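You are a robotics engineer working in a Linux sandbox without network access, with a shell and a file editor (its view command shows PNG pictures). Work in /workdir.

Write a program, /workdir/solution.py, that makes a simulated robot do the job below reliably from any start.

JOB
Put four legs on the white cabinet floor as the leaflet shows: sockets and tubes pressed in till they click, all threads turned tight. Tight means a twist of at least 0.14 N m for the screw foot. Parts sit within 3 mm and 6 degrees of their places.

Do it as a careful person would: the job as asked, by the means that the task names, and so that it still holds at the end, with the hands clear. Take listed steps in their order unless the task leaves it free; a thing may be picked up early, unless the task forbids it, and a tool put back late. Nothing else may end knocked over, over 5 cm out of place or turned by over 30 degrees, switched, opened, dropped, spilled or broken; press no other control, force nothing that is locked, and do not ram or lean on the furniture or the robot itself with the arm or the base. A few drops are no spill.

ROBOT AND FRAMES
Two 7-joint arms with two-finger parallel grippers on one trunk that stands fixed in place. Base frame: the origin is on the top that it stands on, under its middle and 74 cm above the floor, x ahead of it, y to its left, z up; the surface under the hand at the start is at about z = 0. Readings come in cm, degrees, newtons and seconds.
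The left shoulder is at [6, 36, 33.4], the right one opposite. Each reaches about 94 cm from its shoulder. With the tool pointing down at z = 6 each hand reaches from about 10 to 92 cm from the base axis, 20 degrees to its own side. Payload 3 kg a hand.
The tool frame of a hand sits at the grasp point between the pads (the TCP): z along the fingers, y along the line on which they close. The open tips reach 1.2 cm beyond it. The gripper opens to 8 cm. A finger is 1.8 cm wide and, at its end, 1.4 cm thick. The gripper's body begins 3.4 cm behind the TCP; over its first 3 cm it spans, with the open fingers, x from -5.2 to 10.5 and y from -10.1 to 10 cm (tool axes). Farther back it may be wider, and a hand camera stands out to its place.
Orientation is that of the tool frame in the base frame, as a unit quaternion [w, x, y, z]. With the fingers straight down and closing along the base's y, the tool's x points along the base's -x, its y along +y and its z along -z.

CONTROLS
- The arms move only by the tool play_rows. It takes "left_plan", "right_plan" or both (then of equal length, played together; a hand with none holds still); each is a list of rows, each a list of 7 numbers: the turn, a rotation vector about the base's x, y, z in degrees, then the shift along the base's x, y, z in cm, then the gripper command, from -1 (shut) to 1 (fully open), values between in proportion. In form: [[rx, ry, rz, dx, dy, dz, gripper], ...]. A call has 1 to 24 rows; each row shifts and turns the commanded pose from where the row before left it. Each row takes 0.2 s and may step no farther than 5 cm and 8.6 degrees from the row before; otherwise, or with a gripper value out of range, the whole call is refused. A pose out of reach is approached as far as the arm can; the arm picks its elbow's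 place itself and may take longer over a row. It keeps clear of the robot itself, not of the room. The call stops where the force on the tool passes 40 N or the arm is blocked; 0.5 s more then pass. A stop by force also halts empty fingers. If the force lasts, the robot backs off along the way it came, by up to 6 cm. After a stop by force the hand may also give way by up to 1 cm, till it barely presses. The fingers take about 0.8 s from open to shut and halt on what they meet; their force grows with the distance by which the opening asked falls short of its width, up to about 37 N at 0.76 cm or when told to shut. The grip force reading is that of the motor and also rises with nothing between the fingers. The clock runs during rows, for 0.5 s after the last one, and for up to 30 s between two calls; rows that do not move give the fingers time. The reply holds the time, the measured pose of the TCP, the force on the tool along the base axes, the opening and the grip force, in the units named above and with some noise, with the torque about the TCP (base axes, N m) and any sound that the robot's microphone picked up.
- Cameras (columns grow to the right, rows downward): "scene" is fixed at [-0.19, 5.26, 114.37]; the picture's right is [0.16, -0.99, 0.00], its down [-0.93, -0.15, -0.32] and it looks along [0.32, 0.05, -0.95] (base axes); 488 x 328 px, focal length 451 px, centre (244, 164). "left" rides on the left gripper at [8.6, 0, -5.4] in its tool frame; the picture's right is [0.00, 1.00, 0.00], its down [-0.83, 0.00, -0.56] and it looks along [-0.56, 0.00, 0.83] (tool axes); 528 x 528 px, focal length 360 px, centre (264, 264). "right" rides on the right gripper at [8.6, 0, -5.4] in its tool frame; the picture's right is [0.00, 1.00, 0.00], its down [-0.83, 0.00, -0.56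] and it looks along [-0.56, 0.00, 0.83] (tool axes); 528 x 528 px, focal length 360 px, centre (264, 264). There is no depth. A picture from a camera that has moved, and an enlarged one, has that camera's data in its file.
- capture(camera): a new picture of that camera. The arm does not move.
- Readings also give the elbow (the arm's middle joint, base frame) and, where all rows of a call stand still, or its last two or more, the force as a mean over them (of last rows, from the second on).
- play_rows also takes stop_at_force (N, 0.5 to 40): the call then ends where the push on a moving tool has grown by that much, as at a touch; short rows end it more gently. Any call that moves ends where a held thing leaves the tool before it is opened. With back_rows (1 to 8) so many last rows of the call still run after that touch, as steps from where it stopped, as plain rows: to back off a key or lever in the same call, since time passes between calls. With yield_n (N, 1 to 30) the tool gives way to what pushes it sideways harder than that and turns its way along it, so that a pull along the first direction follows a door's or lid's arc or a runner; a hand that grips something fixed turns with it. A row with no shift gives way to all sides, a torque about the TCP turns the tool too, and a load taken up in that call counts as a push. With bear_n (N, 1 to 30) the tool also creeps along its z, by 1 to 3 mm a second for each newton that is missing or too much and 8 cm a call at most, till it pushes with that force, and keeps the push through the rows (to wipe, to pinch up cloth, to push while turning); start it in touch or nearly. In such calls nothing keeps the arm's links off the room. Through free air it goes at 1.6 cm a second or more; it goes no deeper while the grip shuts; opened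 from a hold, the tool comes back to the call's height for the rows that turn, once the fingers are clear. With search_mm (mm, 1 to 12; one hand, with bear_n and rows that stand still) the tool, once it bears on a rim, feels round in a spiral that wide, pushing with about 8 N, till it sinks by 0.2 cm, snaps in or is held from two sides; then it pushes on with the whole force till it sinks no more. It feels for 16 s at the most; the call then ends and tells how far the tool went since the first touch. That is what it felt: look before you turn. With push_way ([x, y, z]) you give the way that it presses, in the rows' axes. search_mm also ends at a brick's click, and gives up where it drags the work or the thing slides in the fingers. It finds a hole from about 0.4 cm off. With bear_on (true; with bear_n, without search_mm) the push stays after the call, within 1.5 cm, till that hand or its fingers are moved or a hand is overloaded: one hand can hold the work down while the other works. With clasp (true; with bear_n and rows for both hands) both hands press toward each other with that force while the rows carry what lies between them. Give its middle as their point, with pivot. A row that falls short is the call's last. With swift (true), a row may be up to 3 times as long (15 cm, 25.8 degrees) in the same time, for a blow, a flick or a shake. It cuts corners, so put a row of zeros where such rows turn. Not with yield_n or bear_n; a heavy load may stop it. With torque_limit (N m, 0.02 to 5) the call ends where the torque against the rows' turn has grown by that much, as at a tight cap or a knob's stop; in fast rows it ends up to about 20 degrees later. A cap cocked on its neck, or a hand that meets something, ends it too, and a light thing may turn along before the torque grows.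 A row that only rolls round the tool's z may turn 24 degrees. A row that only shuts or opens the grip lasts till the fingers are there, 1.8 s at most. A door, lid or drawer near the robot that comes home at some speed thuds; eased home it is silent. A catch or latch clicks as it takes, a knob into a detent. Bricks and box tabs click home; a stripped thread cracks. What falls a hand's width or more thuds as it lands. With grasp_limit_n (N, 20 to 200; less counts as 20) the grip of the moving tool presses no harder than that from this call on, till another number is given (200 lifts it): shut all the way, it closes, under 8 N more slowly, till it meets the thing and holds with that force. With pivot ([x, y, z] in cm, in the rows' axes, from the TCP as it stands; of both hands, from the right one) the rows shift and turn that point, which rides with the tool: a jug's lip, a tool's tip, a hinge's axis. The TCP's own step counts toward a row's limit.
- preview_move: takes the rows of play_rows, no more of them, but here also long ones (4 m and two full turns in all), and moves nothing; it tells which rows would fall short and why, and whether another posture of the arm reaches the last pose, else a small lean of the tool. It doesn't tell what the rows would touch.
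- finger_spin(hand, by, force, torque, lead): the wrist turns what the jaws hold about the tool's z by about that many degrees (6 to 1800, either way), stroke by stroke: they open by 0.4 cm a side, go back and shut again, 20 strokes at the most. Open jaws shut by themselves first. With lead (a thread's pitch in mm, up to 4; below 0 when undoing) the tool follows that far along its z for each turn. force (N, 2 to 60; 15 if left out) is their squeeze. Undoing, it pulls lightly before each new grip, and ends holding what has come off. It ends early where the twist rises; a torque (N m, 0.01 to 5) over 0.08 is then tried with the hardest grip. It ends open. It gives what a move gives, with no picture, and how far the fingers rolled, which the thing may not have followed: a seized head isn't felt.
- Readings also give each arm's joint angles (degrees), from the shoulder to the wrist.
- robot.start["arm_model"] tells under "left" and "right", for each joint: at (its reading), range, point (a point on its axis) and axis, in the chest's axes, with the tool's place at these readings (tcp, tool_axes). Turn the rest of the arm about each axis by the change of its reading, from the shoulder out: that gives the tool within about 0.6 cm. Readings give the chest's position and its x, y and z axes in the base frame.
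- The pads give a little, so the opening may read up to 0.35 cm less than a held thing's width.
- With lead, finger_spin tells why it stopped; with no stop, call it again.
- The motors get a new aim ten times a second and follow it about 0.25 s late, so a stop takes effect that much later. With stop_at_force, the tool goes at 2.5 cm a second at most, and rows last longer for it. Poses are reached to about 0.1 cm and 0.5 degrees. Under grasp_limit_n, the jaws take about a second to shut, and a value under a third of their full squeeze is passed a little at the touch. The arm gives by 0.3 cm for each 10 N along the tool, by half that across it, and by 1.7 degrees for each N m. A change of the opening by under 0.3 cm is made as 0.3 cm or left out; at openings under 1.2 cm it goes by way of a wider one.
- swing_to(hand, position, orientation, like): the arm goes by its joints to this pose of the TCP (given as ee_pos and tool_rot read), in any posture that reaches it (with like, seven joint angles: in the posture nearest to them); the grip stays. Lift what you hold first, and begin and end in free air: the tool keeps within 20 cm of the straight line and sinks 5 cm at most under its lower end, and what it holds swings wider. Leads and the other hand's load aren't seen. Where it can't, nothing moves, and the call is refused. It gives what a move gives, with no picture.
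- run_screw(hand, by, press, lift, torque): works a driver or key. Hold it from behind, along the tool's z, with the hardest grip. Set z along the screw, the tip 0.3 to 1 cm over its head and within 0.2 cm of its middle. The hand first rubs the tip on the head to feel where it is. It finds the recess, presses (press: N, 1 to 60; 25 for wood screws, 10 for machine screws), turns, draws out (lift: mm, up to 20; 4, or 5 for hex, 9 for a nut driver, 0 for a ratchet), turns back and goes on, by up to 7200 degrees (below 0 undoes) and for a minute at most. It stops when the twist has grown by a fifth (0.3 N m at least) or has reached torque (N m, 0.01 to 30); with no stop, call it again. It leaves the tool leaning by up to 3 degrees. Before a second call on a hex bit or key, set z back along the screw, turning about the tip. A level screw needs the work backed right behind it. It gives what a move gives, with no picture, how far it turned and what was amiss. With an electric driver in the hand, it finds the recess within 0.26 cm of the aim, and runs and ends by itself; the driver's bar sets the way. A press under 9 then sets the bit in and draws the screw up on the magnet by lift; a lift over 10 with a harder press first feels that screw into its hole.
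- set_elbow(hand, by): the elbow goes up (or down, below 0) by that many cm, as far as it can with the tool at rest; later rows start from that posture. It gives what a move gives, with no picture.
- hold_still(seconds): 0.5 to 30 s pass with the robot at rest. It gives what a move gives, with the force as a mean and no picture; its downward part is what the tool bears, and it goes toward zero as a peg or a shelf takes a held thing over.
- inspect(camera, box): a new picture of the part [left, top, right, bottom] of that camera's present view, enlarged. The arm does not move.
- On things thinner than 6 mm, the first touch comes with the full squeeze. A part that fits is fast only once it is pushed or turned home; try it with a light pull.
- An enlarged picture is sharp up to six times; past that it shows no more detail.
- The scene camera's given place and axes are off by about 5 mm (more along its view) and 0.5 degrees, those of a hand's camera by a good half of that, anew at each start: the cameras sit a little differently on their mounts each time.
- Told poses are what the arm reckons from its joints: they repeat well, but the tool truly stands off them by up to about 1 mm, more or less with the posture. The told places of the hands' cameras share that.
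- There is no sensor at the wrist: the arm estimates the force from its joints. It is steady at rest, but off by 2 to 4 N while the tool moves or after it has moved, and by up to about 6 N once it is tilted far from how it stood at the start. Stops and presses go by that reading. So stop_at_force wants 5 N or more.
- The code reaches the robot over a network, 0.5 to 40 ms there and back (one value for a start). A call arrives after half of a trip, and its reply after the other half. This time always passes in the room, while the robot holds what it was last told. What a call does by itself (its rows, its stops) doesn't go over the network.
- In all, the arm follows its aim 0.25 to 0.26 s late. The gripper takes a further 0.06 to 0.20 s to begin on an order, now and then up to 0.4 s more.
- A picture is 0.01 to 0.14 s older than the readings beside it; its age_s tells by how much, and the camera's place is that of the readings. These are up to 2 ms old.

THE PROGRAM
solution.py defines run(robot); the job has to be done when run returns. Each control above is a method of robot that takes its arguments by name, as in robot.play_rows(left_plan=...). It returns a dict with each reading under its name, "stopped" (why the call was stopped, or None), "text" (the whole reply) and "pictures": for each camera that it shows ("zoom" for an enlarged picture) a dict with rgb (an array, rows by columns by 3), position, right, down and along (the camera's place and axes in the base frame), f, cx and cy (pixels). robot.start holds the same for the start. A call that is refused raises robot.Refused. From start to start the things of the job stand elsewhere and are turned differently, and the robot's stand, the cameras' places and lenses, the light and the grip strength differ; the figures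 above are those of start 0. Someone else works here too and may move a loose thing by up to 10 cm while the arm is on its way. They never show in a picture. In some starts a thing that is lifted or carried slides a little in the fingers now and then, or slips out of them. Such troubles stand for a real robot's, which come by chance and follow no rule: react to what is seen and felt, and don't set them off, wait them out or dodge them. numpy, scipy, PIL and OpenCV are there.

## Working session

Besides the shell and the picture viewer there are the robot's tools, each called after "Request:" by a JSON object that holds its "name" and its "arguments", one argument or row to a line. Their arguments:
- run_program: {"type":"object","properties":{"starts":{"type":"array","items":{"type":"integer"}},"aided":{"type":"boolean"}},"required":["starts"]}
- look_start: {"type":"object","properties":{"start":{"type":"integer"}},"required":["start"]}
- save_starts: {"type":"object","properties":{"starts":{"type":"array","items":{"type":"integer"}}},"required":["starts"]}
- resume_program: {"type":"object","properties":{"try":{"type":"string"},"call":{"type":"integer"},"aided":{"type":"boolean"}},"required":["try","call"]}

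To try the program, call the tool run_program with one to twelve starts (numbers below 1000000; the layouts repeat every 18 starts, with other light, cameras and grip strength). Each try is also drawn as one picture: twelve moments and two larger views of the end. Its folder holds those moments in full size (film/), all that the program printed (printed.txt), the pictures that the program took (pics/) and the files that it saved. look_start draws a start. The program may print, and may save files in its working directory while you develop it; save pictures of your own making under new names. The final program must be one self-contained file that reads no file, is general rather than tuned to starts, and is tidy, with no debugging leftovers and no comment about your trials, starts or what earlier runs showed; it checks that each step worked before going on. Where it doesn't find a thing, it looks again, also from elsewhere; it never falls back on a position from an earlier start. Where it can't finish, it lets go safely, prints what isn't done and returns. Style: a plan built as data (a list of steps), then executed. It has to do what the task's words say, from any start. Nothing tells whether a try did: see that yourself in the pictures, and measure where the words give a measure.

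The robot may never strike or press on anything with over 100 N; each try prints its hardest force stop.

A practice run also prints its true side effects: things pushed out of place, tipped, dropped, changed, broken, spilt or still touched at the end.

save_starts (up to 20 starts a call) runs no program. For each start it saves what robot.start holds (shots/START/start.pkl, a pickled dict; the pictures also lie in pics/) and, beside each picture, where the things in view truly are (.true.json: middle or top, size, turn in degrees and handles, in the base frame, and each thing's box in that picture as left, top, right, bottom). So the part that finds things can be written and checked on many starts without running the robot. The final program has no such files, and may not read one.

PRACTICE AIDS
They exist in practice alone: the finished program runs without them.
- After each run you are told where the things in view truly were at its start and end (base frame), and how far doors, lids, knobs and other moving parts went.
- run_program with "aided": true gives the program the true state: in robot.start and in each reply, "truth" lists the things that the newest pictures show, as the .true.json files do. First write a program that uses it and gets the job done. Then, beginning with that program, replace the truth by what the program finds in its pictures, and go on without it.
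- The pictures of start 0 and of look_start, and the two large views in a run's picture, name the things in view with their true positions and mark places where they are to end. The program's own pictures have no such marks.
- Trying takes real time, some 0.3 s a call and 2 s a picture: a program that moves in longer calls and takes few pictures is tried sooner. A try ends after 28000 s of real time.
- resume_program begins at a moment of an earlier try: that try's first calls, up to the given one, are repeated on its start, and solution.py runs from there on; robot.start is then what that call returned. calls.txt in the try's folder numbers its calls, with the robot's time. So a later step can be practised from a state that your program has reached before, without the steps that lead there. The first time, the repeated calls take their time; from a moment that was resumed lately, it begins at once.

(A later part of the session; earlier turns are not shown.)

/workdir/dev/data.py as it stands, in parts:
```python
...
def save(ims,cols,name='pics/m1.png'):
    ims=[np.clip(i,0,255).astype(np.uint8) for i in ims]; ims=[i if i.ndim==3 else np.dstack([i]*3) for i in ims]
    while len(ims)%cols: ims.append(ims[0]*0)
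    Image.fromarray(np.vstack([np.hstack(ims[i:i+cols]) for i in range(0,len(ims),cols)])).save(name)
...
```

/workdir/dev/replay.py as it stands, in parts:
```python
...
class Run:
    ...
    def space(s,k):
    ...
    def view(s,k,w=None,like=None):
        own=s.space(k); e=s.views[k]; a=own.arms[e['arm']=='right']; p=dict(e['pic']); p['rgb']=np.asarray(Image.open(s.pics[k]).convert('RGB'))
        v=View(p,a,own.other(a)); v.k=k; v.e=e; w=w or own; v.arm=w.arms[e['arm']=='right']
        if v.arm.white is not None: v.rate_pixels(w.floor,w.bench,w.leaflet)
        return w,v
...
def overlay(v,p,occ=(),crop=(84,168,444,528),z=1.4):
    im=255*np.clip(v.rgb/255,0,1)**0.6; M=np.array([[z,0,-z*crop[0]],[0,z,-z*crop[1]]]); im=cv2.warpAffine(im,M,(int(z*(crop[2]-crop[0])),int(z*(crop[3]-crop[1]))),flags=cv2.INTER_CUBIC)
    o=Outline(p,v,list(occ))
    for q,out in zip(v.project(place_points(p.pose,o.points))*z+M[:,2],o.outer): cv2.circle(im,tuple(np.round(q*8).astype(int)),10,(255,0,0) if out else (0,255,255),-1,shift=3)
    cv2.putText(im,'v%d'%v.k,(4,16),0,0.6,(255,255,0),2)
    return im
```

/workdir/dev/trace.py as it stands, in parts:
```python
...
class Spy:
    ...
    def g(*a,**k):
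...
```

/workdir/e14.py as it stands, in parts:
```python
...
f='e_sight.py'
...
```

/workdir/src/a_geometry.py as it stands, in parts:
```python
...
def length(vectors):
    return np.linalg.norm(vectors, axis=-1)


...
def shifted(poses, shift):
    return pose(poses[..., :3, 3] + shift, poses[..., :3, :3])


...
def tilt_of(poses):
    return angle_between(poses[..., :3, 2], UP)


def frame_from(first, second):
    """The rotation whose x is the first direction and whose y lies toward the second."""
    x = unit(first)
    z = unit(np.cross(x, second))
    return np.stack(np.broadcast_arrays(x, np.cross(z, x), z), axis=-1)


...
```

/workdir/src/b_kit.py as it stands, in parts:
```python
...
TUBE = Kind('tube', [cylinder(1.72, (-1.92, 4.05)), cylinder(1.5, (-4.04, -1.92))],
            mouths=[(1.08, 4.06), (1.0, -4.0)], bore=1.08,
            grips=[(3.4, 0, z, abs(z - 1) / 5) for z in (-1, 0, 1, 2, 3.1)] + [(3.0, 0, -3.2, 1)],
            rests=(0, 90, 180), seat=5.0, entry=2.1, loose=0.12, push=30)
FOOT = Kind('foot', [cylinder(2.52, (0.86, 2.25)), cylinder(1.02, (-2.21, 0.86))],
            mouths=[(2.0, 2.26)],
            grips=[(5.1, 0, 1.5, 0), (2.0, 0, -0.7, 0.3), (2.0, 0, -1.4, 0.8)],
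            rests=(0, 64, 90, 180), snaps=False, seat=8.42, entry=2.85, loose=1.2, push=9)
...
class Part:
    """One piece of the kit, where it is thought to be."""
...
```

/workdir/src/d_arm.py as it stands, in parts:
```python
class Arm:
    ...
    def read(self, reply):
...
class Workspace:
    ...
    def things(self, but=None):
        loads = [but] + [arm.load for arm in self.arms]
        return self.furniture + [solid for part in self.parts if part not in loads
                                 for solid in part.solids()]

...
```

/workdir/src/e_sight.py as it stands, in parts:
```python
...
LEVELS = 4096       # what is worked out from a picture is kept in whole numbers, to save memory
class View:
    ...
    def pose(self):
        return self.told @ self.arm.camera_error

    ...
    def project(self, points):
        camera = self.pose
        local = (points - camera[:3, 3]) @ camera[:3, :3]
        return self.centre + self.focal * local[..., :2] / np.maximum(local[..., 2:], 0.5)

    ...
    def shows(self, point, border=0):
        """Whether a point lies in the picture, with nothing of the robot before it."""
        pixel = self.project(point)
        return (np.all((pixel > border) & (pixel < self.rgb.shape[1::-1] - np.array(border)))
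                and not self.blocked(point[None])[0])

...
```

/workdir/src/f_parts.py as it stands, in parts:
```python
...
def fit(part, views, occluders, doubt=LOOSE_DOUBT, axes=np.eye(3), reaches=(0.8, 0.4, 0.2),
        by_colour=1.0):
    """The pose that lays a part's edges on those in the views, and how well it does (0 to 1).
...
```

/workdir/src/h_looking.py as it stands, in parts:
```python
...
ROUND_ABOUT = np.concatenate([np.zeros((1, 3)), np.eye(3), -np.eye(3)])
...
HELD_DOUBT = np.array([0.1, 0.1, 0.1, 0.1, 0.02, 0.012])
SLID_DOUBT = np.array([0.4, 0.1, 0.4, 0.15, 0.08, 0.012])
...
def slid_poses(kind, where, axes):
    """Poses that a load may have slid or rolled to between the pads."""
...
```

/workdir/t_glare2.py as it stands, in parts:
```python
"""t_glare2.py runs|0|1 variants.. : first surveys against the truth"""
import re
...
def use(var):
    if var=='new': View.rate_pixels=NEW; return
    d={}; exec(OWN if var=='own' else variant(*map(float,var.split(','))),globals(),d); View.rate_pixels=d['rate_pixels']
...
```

```bash
cd /workdir && for s in 346 376 359; do echo == $s; grep -B12 -A10 "SETBACK" runs/060_start$s/log.txt | cut -c1-190 | grep -v "^            " ; done
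```

```text
== 346
 500.5    next_grasp -> left tube [62.98 44.03  1.73] t90 q0.79 fit c3.0 w3.4 z2.0 s-0.0 p60 slant30 o5.6 (0.5s cpu)
 506.4    recognise -> (np.True_, [60, 61], 'tube [63.26 44.1   1.68] t90 q0.49', 'err [ 0.06  0.   -0.02] tilt 90.2/90', 'last 0.51') (0.7s cpu)
 511.6    recognise -> (np.True_, [60, 61, 62], 'tube [63.26 44.11  1.66] t90 q0.49', 'err [ 0.06  0.01 -0.04] tilt 90.0/90', 'last 0.47') (0.9s cpu)
 511.6   pick_up left tube [63.26 44.11  1.66] t90 q0.49 fit c3.3 w3.4 z2.0 s-0.0 p60 slant30 o5.6
 519.3    shut o3.32
 522.6   pick_up -> o3.32 (0.0s cpu)
 530.4     look_at_load -> v63 moved 0.09 hold [-1.79  0.    1.23] axis [ 0.87  0.   -0.5 ] q0.77 err [-0.04  0.04  0.08] tilt 0.2/0 (0.5s cpu)
 533.5    look_at_load -> SLID v64 moved 1.77 hold [-2.33  0.    0.59] axis [ 0.95  0.   -0.3 ] q0.76 err [ 0.16 -0.73 -0.04] tilt 12.4/0 (0.4s cpu)
 536.1    look_at_load -> v65 moved 0.11 hold [-2.26  0.    0.56] axis [ 0.95  0.   -0.31] q0.74 err [ 0.2  -0.75 -0.2 ] tilt 0.9/13 (0.5s cpu)
 540.2    . play_r [6] [26.2   0.72 12.67] F [-0.5 -1.   1.4] o3.32 ['stopped in row 5 (left hand): felt']
 557.3    . play_r [10, 4] [26.4   0.41 12.66] F [0.  0.  7.6] o3.32 ['the left went: [0.22, -0.27, -0.01]']
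 559.0    look_at_load -> v66 moved 0.06 hold [-2.29  0.    0.57] axis [ 0.95  0.01 -0.31] q0.80 err [ 0.19 -0.6  -0.23] tilt 0.5/11 (0.4s cpu)
 561.5    SETBACK in put_in : the tube did not go into its place view 66 call 348
 561.5  lay_aside 
 568.7    look_at_load -> v67 moved 0.08 hold [-2.22  0.    0.55] axis [ 0.95  0.01 -0.31] q0.67 err [ 0.01 -0.13  0.75] tilt 89.6/79 (0.4s cpu)
 572.6   . play_r [5] [62.95 49.27  2.62] F [-1.4  1.3  1. ] o3.29 ['stopped in row 4 (left hand): felt']
 572.6   let go tube [62.96 46.99  2.79] t90 q0.49 tool [62.95 49.27  2.62]
 576.8  lay_aside ->  (1.5s cpu)
 576.8  survey 
 638.3   FLOOR  q [1.16 1.16 0.51] xy 0.04 z 0.06 at [33.71 12.    3.35] tilt 0.0 legs [41.21  0.5   3.35] [41.21 23.5   3.34] [26.21 23.5   3.35] [26.21  0.5   3.35]
 638.3   note_parts -> views [68, 69, 70, 71, 72, 73, 74, 75, 76, 77, 78, 79, 80, 81, 82, 83, 84, 85]
== 376
 248.7    look_at_load -> v33 moved 0.02 hold [-0.65 -0.    1.48] axis [ 0.5   0.   -0.86] q1.02 err [0.07 0.04 0.01] tilt 0.1/0 (0.2s cpu)
 253.4    . play_r [6] [26.24 23.36  6.08] F [0.9 0.1 3.7] o3.83 ['stopped in row 8 (left hand): felt']
 256.4    . play_r [30] [26.24 23.33  5.96] F [ 0.2 -0.8  3.8] o3.83 ['heard: snap', 'stopped in row 9 (left hand): felt']
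 256.4    let go socket [26.24 23.52  4.35] t0 q0.88 tool [26.24 23.33  5.96]
 260.7   put_in -> (True, 'socket [26.23 23.55  4.37] t0 q0.88') (0.5s cpu)
 260.7  fit_part ======== socket [ -7.5 -11.5   0. ] call 165
 260.7    next_grasp -> left socket [27.99 46.83  3.89] t2 q0.73 fit c3.0 w3.9 z0.9 s0.0 p30 slant31 o6.1 (1.0s cpu)
 269.2    recognise -> (np.True_, [34, 35], 'socket [28.04 47.02  3.81] t1 q1.09', 'err [0.04 0.02 0.01] tilt 0.9/0', 'last 1.01') (0.6s cpu)
 276.3    recognise -> (np.True_, [34, 35, 36], 'socket [28.01 47.    3.82] t1 q1.09', 'err [0.01 0.   0.02] tilt 0.9/0', 'last 1.17') (0.7s cpu)
 276.3   pick_up left socket [28.01 47.    3.82] t1 q1.09 fit c2.8 w3.9 z0.9 s0.0 p30 slant30 o6.1
 283.1    shut o3.89
 286.4   pick_up -> o3.86 (0.0s cpu)
 286.4     SETBACK in carry : the socket slipped out of the fingers view 36 call 181
 286.4  survey 
 351.9   FLOOR  q [1.05 1.05 0.57] xy 0.11 z 0.11 at [33.73 11.94  3.35] tilt 0.2 legs [41.22  0.43  3.31] [41.25 23.43  3.36] [26.25 23.45  3.4 ] [26.22  0.45  3.35]
 351.9   note_parts -> views [37, 38, 39, 40, 41, 42, 43, 44, 45, 46, 47, 48, 49, 50, 51, 52, 53, 54]
--
 703.4    . play_r [10, 4] [26.42  0.54 11.75] F [-1.2  0.7  3.6] o3.32 ['the left went: [0.02, -0.13, -1.81]', 'stopped in row 3 (left hand): it sank and bears again, or is held from']
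 706.4    . play_r [30] [26.45  0.57 11.61] F [0.  1.2 2.4] o3.32 ['heard: snap', 'stopped in row 9 (left hand): felt']
 706.4    let go tube [26.25  0.44  8.33] t0 q0.81 tool [26.45  0.57 11.61]
 710.9   put_in -> (True, 'tube [26.18  0.55  8.3 ] t0 q0.81') (3.4s cpu)
 710.9  fit_part ======== foot [  7.5 -11.5   0. ] call 430
 710.9    next_grasp -> right foot [ 46.79 -12.53   3.83] t0 q0.56 fit c0.9 w5.1 z1.5 s0.0 p0 slant0 o7.3 (3.9s cpu)
 728.0    recognise -> (np.True_, [84, 85], 'foot [ 46.64 -12.53   3.78] t1 q0.74', 'err [-0.06 -0.03 -0.02] tilt 1.0/0', 'last 0.79') (0.4s cpu)
 737.7    recognise -> (np.True_, [84, 85, 86], 'foot [ 46.67 -12.47   3.76] t2 q0.73', 'err [-0.03  0.03 -0.04] tilt 1.8/0', 'last 0.76') (0.4s cpu)
 737.7   pick_up left foot [ 46.67 -12.47   3.76] t2 q0.73 fit c0.9 w5.1 z1.5 s0.0 p0 slant2 o7.3
 744.7    shut o5.13
 746.5    . play_r [20] [ 46.6  -12.52   9.16] F [ 0.6 -0.4  2.3] o0.86 ['stopped in row 3 (left hand): the held thing left the tool']
 746.5   pick_up -> o0.86 (0.0s cpu)
 746.5     SETBACK in carry : the foot cannot be put down as it is held view 86 call 450
 746.5  lay_aside 
 746.5    SETBACK in carry : the foot slipped out of the fingers view 86 call 450
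 746.5  survey 
 814.1   FLOOR  q [1.16 1.16 0.5 ] xy 0.10 z 0.08 at [33.71 11.96  3.36] tilt 0.1 legs [41.21  0.46  3.36] [41.21 23.46  3.38] [26.21 23.46  3.36] [26.21  0.46  3.34]
 814.1   note_parts -> views [87, 88, 89, 90, 91, 92, 93, 94, 95, 96, 97, 98, 99, 100, 101, 102, 103, 104]
 814.1  fit_part ======== foot [  7.5 -11.5   0. ] call 506
 814.1    next_grasp -> right foot [ 46.63 -12.61   3.75] t4 q0.69 fit c0.7 w5.1 z1.5 s0.0 p0 slant4 o7.3 (3.5s cpu)
 843.3    recognise -> (np.True_, [105, 106], 'foot [ 46.66 -12.55   3.82] t2 q0.73', 'err [-0.04 -0.05  0.02] tilt 1.8/0', 'last 0.76') (0.3s cpu)
== 359
 409.1    look_at_load -> v48 moved 0.01 hold [-0.44  0.    2.22] axis [ 0.26  0.   -0.97] q0.90 err [-0.05 -0.02 -0.02] tilt 0.1/0 (0.5s cpu)
 414.5    . play_r [6] [41.06 23.43 11.42] F [0.8 0.1 1.3] o3.31 ['stopped in row 11 (right hand): felt']
 418.7    . play_r [30] [41.02 23.49 11.38] F [-1.2  0.5  1.9] o3.31 ['stopped in row 15 (right hand): felt']
 419.7    look_at_load -> v49 moved 0.04 hold [-0.42  0.    2.2 ] axis [ 0.26 -0.   -0.97] q0.94 err [-0.02 -0.06 -0.05] tilt 0.4/1 (0.2s cpu)
 419.7    let go tube [41.18 23.44  9.15] t0 q0.89 tool [41.01 23.48 11.38]
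 424.4   put_in -> (False, 'tube [41.18 23.39  8.42] t0 q0.89') (1.3s cpu)
 424.4   press_home 
 434.5    check_in_place -> ([50], 'tube [41.17 23.44  8.47] t0 q0.94', array([0.05, 0.17, 0.07]), 'err [-0.03 -0.06  0.07] tilt 0.1/0') (0.0s cpu)
 440.0    . play_r [6] [41.21 23.4  13.77] F [-3.2  0.7  0.6] o1.43 ['stopped in row 10 (left hand): felt']
 443.2    . play_r [40] [41.22 23.36 13.64] F [-1.4  0.3 -0.1] o1.43 ['heard: snap', 'stopped in row 14 (left hand): the force on the tool passed its limit ']
 446.8  fit_part ======== tube [-7.5 11.5  0. ] call 266
 446.8    next_grasp -> left tube [46.54 52.14  3.34] t90 q0.79 fit c3.6 w3.4 z3.1 s0.0 p60 slant33 o5.6 (0.7s cpu)
 454.4     SETBACK in recognise : a tube no longer lies where it was seen view 52 call 272
 454.4  survey 
 517.9   FLOOR  q [1.16 1.16 0.51] xy 0.10 z 0.07 at [33.63 11.81  3.34] tilt 0.1 legs [41.11  0.3   3.33] [41.15 23.3   3.33] [26.15 23.32  3.36] [26.11  0.32  3.35]
 517.9   note_parts -> views [53, 54, 55, 56, 57, 58, 59, 60, 61, 62, 63, 64, 65, 66, 67, 68, 69, 70]
 517.9  fit_part ======== tube [-7.5 11.5  0. ] call 327
```

```bash
cd /workdir && sed -n 1,32p runs/060_start324/log.txt | cut -c1-150; cat > t_sun3.py <<'E'
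import sys; sys.argv=sys.argv[:1]; __name__='x'
exec(open('t_glare2.py').read())
r=Run('060_start346'); ims=[]
for var in('own','new'):
    use(var)
    for k in (63,64):
        w,v=r.view(k); arm=v.arm; part=arm.load; g=r.space(63).arms[0].gripped
        axes = arm.tool[:3, :3] @ frame_from(g[:3, 2] * [1, 0, 1] + 1e-3 * X, Y)
        fits = functools.partial(best_fits, part.kind, [v], w.things(), axes=axes)
        where,q=fits(shifted(arm.tool @ g, 0.18 * ROUND_ABOUT @ axes.T), HELD_DOUBT, (0.25, 0.2))[0]
        rough = fits(slid_poses(part.kind, where, axes), SLID_DOUBT, (0.7,)); rival = fits([s for s, _ in rough[:8]], SLID_DOUBT, (0.4, 0.2))[0]
        print(var,k,q,rival[1],tilt_of(where),tilt_of(rival[0]))
        if var=='new': ims+=[overlay(v,Part(TUBE,P),w.things(),crop=(84,100,444,460)) for P in(where,rival[0])]
save(ims,4,'pics/sun3.png')
r=Run('060_start324'); n=19; w=r.space(next(k for k,v in enumerate(r.views) if v['state']['parts'])); foot=Part(FOOT,pose((47.2,-27,3.8))); ims=[]
for k in range(1,n):
    v=r.view(k,w)[1]
    if not v.shows(foot.middle): continue
    c=v.project(foot.middle); s=v.focal/length(v.eye-foot.middle); z=200/(14*s); M=np.array([[z,0,100-z*c[0]],[0,z,100-z*c[1]]])
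    a=cv2.warpAffine(v.rgb,M,(200,200),flags=cv2.INTER_CUBIC); f=lambda im:np.repeat(cv2.warpAffine(np.clip(im/LEVELS*127+128,0,255).astype(np.uint8),M,(200,200))[...,None],3,2)
    cv2.putText(a,'v%d'%k,(4,16),0,0.6,(255,0,0),2); ims.append(np.vstack([a,f(v.filling)])); print(k,fit(foot,[v],w.furniture,reaches=(0.4,0.2))[1])
save(ims,7,'pics/sun4.png')
E
OMP_NUM_THREADS=1 python t_sun3.py
```

```text
  72.6   calibrate -> (array([33.71, 11.98,  3.3 ]), 164, np.float64(0.51)) (0.3s cpu)
  72.6   note_parts -> views [1, 2, 3, 4, 5, 6, 7, 8, 9, 10, 11, 12, 13, 14, 15, 16, 17, 18]
            socket [30.68 54.74  3.52] t1 q0.90
            socket [28.06 36.43  3.69] t2 q0.87
            tube [ 37.82 -30.87   3.32] t91 q0.77
            socket [ 27.97 -12.61   3.87] t2 q0.75
            tube [49.5  52.17  3.4 ] t88 q0.70
            foot [50.39 44.55  3.76] t3 q0.70
            socket [ 21.46 -31.6    2.75] t30 q0.64
            tube [35.19 -8.21  3.24] t93 q0.59
            foot [49.85 -8.7   3.87] t1 q0.56
            foot [46.73 36.32  3.75] t3 q0.52
            tube [39.78 41.09  3.27] t93 q0.47 (13.6s cpu)
 110.5   note_parts -> views [1, 2, 3, 4, 5, 6, 7, 8, 9, 10, 11, 12, 13, 14, 15, 16, 17, 18, 19, 20, 21, 22]
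            socket [28.05 36.41  3.71] t1 q0.92
            socket [30.7  54.69  3.61] t0 q0.86
            tube [ 37.82 -30.87   3.32] t91 q0.77
            socket [ 27.97 -12.61   3.86] t2 q0.75
            foot [50.51 44.48  3.72] t0 q0.65
            socket [ 21.49 -31.56   2.84] t29 q0.64
            tube [49.53 52.18  3.32] t89 q0.63
            tube [35.18 -8.2   3.26] t92 q0.60
            foot [49.85 -8.69  3.87] t1 q0.56
            foot [46.81 36.45  3.65] t2 q0.56
            tube [39.77 41.13  3.18] t91 q0.56 (11.6s cpu)
 110.5   survey 
 182.3    FLOOR  q [0.74 0.73 0.45] xy 0.07 z 0.13 at [33.73 11.91  3.38] tilt 0.2 legs [41.22  0.4   3.33] [41.24 23.4   3.38] [26.24 23.42  3.42] [2
 182.3    note_parts -> views [23, 24, 25, 26, 27, 28, 29, 30, 31, 32, 33, 34, 35, 36, 37, 38, 39, 40]
            socket [30.7  54.71  3.55] t1 q0.88
            socket [28.07 36.4   3.83] t2 q0.81
            tube [ 37.84 -30.85   3.32] t91 q0.78
            socket [ 27.98 -12.61   3.92] t3 q0.74
own 63 0.7392679713587738 0.7895001761250137 0.33162369488332377 0.5063755549532543
own 64 0.6027430627121884 0.7597661053629576 0.6737971981940817 12.418347044971648
new 63 0.7392679713587738 0.7895001761250137 0.33162369488332377 0.5063755549532543
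new 64 0.6027430627121884 0.7597661053629576 0.6737971981940817 12.418347044971648
10 0.29709875155554505
11 0.517496032475105
12 0.553924692137286
13 0.4001249213488541
14 0.283111273152878
```

View /workdir/pics/sun3.png

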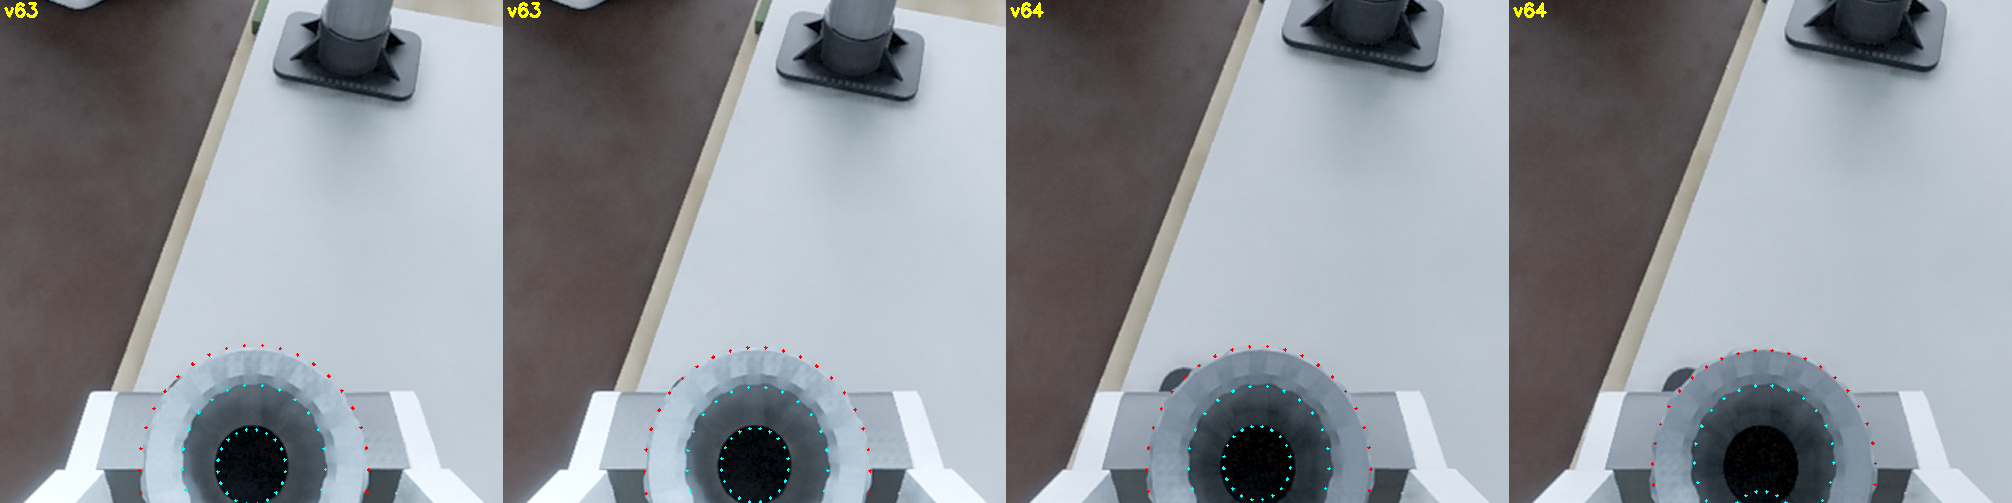

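View /workdir/pics/sun4.png

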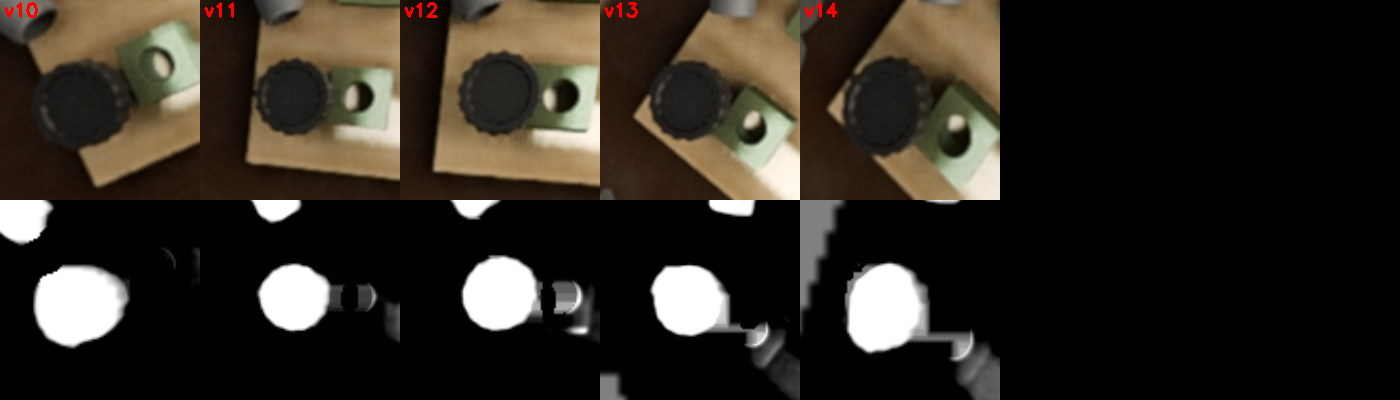

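```bash
cd /workdir && ls && wc -l src/*.py && diff -r src src_bak052
```

```text
__pycache__
a.txt
a2.txt
b.txt
b2.txt
build.py
c0.txt
c1.txt
d0.txt
d1.txt
dev
e1.py
e10.py
e11.py
e12.py
e13.py
e14.py
e2.py
e3.py
e4.py
e5.py
e6.py
e7.py
e8.py
e9.py
ed.py
edges.pkl
glare.pkl
mkresume.py
mont.py
pics
runs
shots
show.sh
solution.py
solution_033.py
solution_042.py
solution_052.py
src
src_033
src_bak024
src_bak027
src_bak031
src_bak032
src_bak038
src_bak040
src_bak041
src_bak042
src_bak052
src_pretidy
start0
t.py
t1.py
t2.py
t_170.py
t_all.sh
t_carry.py
t_choice.py
t_close.py
t_col.py
t_cov.py
t_dims.py
t_drop.py
t_drop2.py
t_dry.py
t_edge.py
t_edge2.py
t_edge3.py
t_far.py
t_fin.py
t_floor.py
t_floor2.py
t_floor3.py
t_glare.py
t_glare2.py
t_held.py
t_ins.py
t_kin.py
t_leaf.py
t_mem.py
t_mem2.py
t_moves.py
t_park.py
t_plan.py
t_reach.py
t_reg.py
t_retry.py
t_scenes.py
t_short.py
t_steps.py
t_sun.py
t_sun2.py
t_sun3.py
t_surv.py
t_surv2.py
t_tube.py
t_why.py
t_yaw.py
t_yaw2.py
tab.py
y0.pkl
y1.pkl
   190 src/a_geometry.py
   110 src/b_kit.py
   165 src/c_body.py
   383 src/d_arm.py
   255 src/e_sight.py
   284 src/f_parts.py
   256 src/g_grasps.py
   247 src/h_looking.py
   303 src/i_skills.py
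    94 src/j_plan.py
  2287 total
diff -r src/e_sight.py src_bak052/e_sight.py
48,51d47
<     def window(self, reach):
<         """The size in pixels of a square that reaches about so many cm from its middle."""
<         return (int(reach * self.focal / self.eye[2]) * 2 + 1,) * 2
< 
71,72c67
<         so where sunlight bleaches them. The sunlit board throws its warm colour on the parts
<         near it. On the white floor, a part is what is dark.
---
>         so where sunlight bleaches them. On the white floor, a part is what is dark.
74,75d68
<         level = np.abs((self.spots(floor[2, 3], 1) - floor[:3, 3]) @ floor[:3, :2])
<         on_floor, on_board = ((level < solid.high[:2]).all(2) for solid in (FLOOR, BOARD))
81,83d73
<         sunlit = np.float32(on_board & ~on_floor & (light > 1.1))
<         glare = np.minimum(1, 4 * cv2.blur(sunlit, self.window(3)))
<         warmth -= glare * np.interp(light, [0.2, 0.55, 0.85, 1.2], [0.12, 0.17, 0.13, 0])
85a76,77
>         level = (self.spots(floor[2, 3], 1) - floor[:3, 3]) @ floor[:3, :2]
>         on_floor = (np.abs(level) < FLOOR.half[:2]).all(2)
94c86
<         gap = np.ones(self.window(1.5))
---
>         gap = np.ones((int(1.5 * self.focal / self.eye[2]) * 2 + 1,) * 2)
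```

```bash
cd /workdir && grep -n "EMPTY_OPENING\|def check_load\|def pick_up\|def read\|cannot be put down\|left the tool" src/*.py
```

```text
src/c_body.py:26:EMPTY_OPENING = 0.4         # no part is as thin as this
src/d_arm.py:20:    def read(self, reply):
src/d_arm.py:99:    def check_load(self):
src/d_arm.py:100:        if self.load and self.opening < EMPTY_OPENING:
src/i_skills.py:89:def pick_up(space, grasp):
src/i_skills.py:104:    if arm.opening < EMPTY_OPENING:
src/i_skills.py:118:    raise Setback(f'the {arm.load.kind.name} cannot be put down as it is held')
```

```bash
cd /workdir && sed -n 1,200p src/d_arm.py
```

```text
class Arm:
    """One arm with its hand and camera: its latest readings and its plain moves."""

    def __init__(self, robot, name, sounds):
        self.robot, self.name, self.sounds = robot, name, sounds
        self.chain = Chain(robot.start['arm_model'][name], np.array(robot.start['chest position']))
        self.base = base_solids(self.chain.shoulder)
        self.camera_error = np.eye(4)
        self.white = None       # the colour that its camera gives to the floor
        self.grip = 1.0
        self.load = None        # the part in the fingers
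        self.hold = None        # its pose in the tool frame
        self.gripped = None     # the same as it was grasped, or as it was after its last slide
        self.trail = []         # postures that it has swung through
        self.refused = []       # postures that it would not swing to
        self.read(robot.start)

    def read(self, reply):
        w, x, y, z = reply[self.name + '_tool_rot']
        self.tool = pose(reply[self.name + '_ee_pos'], Rotation.from_quat([x, y, z, w]).as_matrix())
        self.joints = np.array(reply[self.name + '_joint angles'])
        self.opening = reply[self.name + '_opening']
        lines = reply.get('text', '').splitlines()
        self.sounds.extend(line for line in lines if line.startswith('heard'))
        if self.load:
            self.load.pose = self.tool @ self.hold
        return reply

    def call(self, control, **arguments):
        try:
            return self.read(getattr(self.robot, control)(**arguments))
        except self.robot.Refused as refusal:
            raise Setback(f'the {self.name} arm refused to move: {refusal}') from None

    def play(self, steps, **options):
        """Play rows of a turn and a shift each; tell why they stopped, if they did."""
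        rows = [[*map(float, step), float(self.grip)] for step in steps]
        for first in range(0, len(rows), 24):
            options[self.name + '_plan'] = rows[first:first + 24]
            stopped = self.call('play_rows', **options)['stopped']
            if stopped:
                return stopped
        return None

    def move(self, goal, pace=2.0, stop_at_force=15):
        """Go straight to a pose, by so many cm a row, unless something is in the way."""
        shift, rotation = difference(self.tool, goal)
        count = int(max(length(shift) / pace, length(rotation) / 6)) + 1
        step = np.concatenate([rotation, shift]) / count
        return self.play([step] * count, stop_at_force=stop_at_force)

    def is_at(self, goal, within=0.4):
        shift, rotation = difference(self.tool, goal)
        return length(shift) < within and length(rotation) < 8 * within

    def settle_at(self, goal, within=0.04):
        """Work off what friction in the joints has left of a move."""
        for _ in range(3):
            if self.is_at(goal, within) or self.move(goal):
                break

    def open_to(self, width):
        self.grip = np.clip(width / 4 - 1, -1, 1)
        self.play(np.zeros((1, 6)))

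    def swing(self, joints):
        """Go to a posture by the joints, unless the arm refuses that way."""
        goal = self.chain.forward(joints)[0]
        x, y, z, w = Rotation.from_matrix(goal[:3, :3]).as_quat().tolist()
        try:
            reply = self.robot.swing_to(hand=self.name, position=goal[:3, 3].tolist(),
                                        orientation=[w, x, y, z], like=joints.tolist())
        except self.robot.Refused:
            return False
        self.trail.append(self.joints)
        self.read(reply)
        self.check_load()
        if not self.is_at(goal, 1.5):
            raise Setback(f'the {self.name} arm was stopped on its way: {reply["stopped"]}')
        return True

    def hop_to(self, posture):
        """Swing along a line in joint space, in hops that bulge too little for the arm to seek
        its own way. The answer tells whether the arm has kept to that line up to its end."""
        for _ in range(20):
            line = np.linspace(self.joints, posture, 25)
            places = self.chain.forward(line)[0][:, :3, 3]
            ends = [end for end in (24, 18, 13, 9, 6, 3) if is_direct(places[:end + 1])] or [1]
            reach = next((end for end in ends if self.swing(line[end])), None)
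            if not reach or self.chain.apart(self.joints, line[reach]) > 9:
                self.refused.append(line[reach or ends[-1]])
                break
            if reach == 24:
                return True
        return False

    def check_load(self):
        if self.load and self.opening < EMPTY_OPENING:
            lost, self.load = self.load, None
            raise Setback(f'the {lost.kind.name} slipped out of the fingers')

    def hand_points(self):
        """Points on the hand and on its load, in the tool frame."""
        load = [place_points(self.hold, self.load.kind.points)] if self.load else []
        return np.concatenate([PALM, finger_points(self.opening), *load])

    def bulk(self, joints):
        """Centres and radii of balls that cover the links and the hand."""
        tool, centres, radii = self.chain.balls(joints)
        return (np.concatenate([centres, place_points(tool, HAND_BALLS[:, :3])]),
                np.concatenate([radii, HAND_BALLS[:, 3]]))


# --------------------------------------------------------------------------------------------
# Moving without touching anything
# --------------------------------------------------------------------------------------------

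# The arms stay over the bench, under the head of the post, and do not reach round behind it.
BOUNDS = [box((-200, 200), (-200, -88), (0, 200)), box((100, 200), (-200, 200), (0, 200)),
          box((-200, -38), (-200, 200), (0, 200)), box((-200, 5), (-10, 10), (75, 200)),
          box((-200, -10), (-1, 1), (0, 200))]
TRAVEL_MARGIN = 2.0
CRAMPED_STRETCH = np.array([14.0, 150.0])   # within it the hand, and the body, regain the margin
WAYS_OUT = 4 * unit(np.array([way for way in itertools.product((-1, 0, 1), repeat=3) if any(way)]))
PARKED = np.array([0.0, -32, 0, 105, 0, 75, 0])
# Where a load may be carried, from the straight line on the bench; the last skirts the leaflet.
LANES = np.array([(0, 0, 16), (0, 0, 21), (0, 0, 28), (-10, 0, 18)])


class Workspace:
    """All that stands on the table, and the ways through it."""

    def __init__(self, robot):
        self.sounds = []        # what has been heard during the present step
        self.arms = [Arm(robot, name, self.sounds) for name in ('left', 'right')]
        self.floor = None       # the floor's pose, once it has been found
        self.bench = TABLE
        self.furniture = []     # floor, board, holders and leaflet
        self.leaflet = []
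        self.screen = None      # it stands along the bench's left edge
        self.parts = []
        self.misses = []        # tool poses at which a grasp has failed
        self.vain_presses = 0   # on the part that was put in last
        self.random = np.random.default_rng(0)

    def other(self, arm):
        return self.arms[arm is self.arms[0]]

    def arm_by(self, point):
        """The arm on whose side of the bench a point lies."""
        return self.arms[int(point[1] < 0)]

    def loose(self, kinds=KINDS):
        return [part for part in self.parts if part.kind in kinds and not part.fitted]

    def fitted(self, kinds=KINDS):
        return [part for part in self.parts if part.kind in kinds and part.fitted]

    def things(self, but=None):
        loads = [but] + [arm.load for arm in self.arms]
        return self.furniture + [solid for part in self.parts if part not in loads
                                 for solid in part.solids()]

    def obstacles(self, but=None):
        bases = [solid for arm in self.arms for solid in arm.base]
        return [TABLE, self.screen, *BOUNDS, *CAMERA_POST, *bases, *self.things(but)]

    def body_room(self, arm, joints, other_joints=PARKED):
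        """How much more room the links have, and the hand beside the robot, than they need.

        The robot's own guard stops an arm a few cm short of either arm.
        """
        other = self.other(arm)
        tool, centres, radii = arm.chain.balls(joints)
        hand, other_arm = place_points(tool, HAND_OUTLINE), other.bulk(other_joints)
        (links, sizes), (wrist, girths), trunk, limb = (
            (centres[..., span, :], radii[span])
            for span in (Chain.MOVING, Chain.WRIST, Chain.TRUNK, Chain.LIMB))
        gaps = [clearance(self.obstacles(), links, reach=10) - sizes - 1,
                clearance(CAMERA_POST, links, reach=11) - sizes - 2,
                clearance(arm.base + other.base, links, reach=12) - sizes - 3.2,
                clearance(arm.base, hand, reach=6) - 3,
                clearance(other.base, hand, reach=7) - 4.4,
                ball_gaps(links, *other_arm) - sizes - 3.2,
                ball_gaps(hand, *other_arm) - 4.6,
                ball_gaps(hand, *limb) - 4,
                ball_gaps(wrist, *trunk) - girths - 3.2]
        if arm.refused:
            gaps.append(np.abs(joints[..., None, :] - arm.refused).max(-1) / 4 - 2)
        return np.min([gap.min(-1) for gap in gaps], axis=0)

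    def travel_room(self, arm, joints):
        """The spare room of the hand and of the body, for swinging through each posture."""
        hand = place_points(arm.chain.forward(joints)[0], arm.hand_points())
        return np.stack([clearance(self.obstacles(), hand).min(-1) - TRAVEL_MARGIN,
                         self.body_room(arm, joints, self.other(arm).joints)], -1)

    @staticmethod
```

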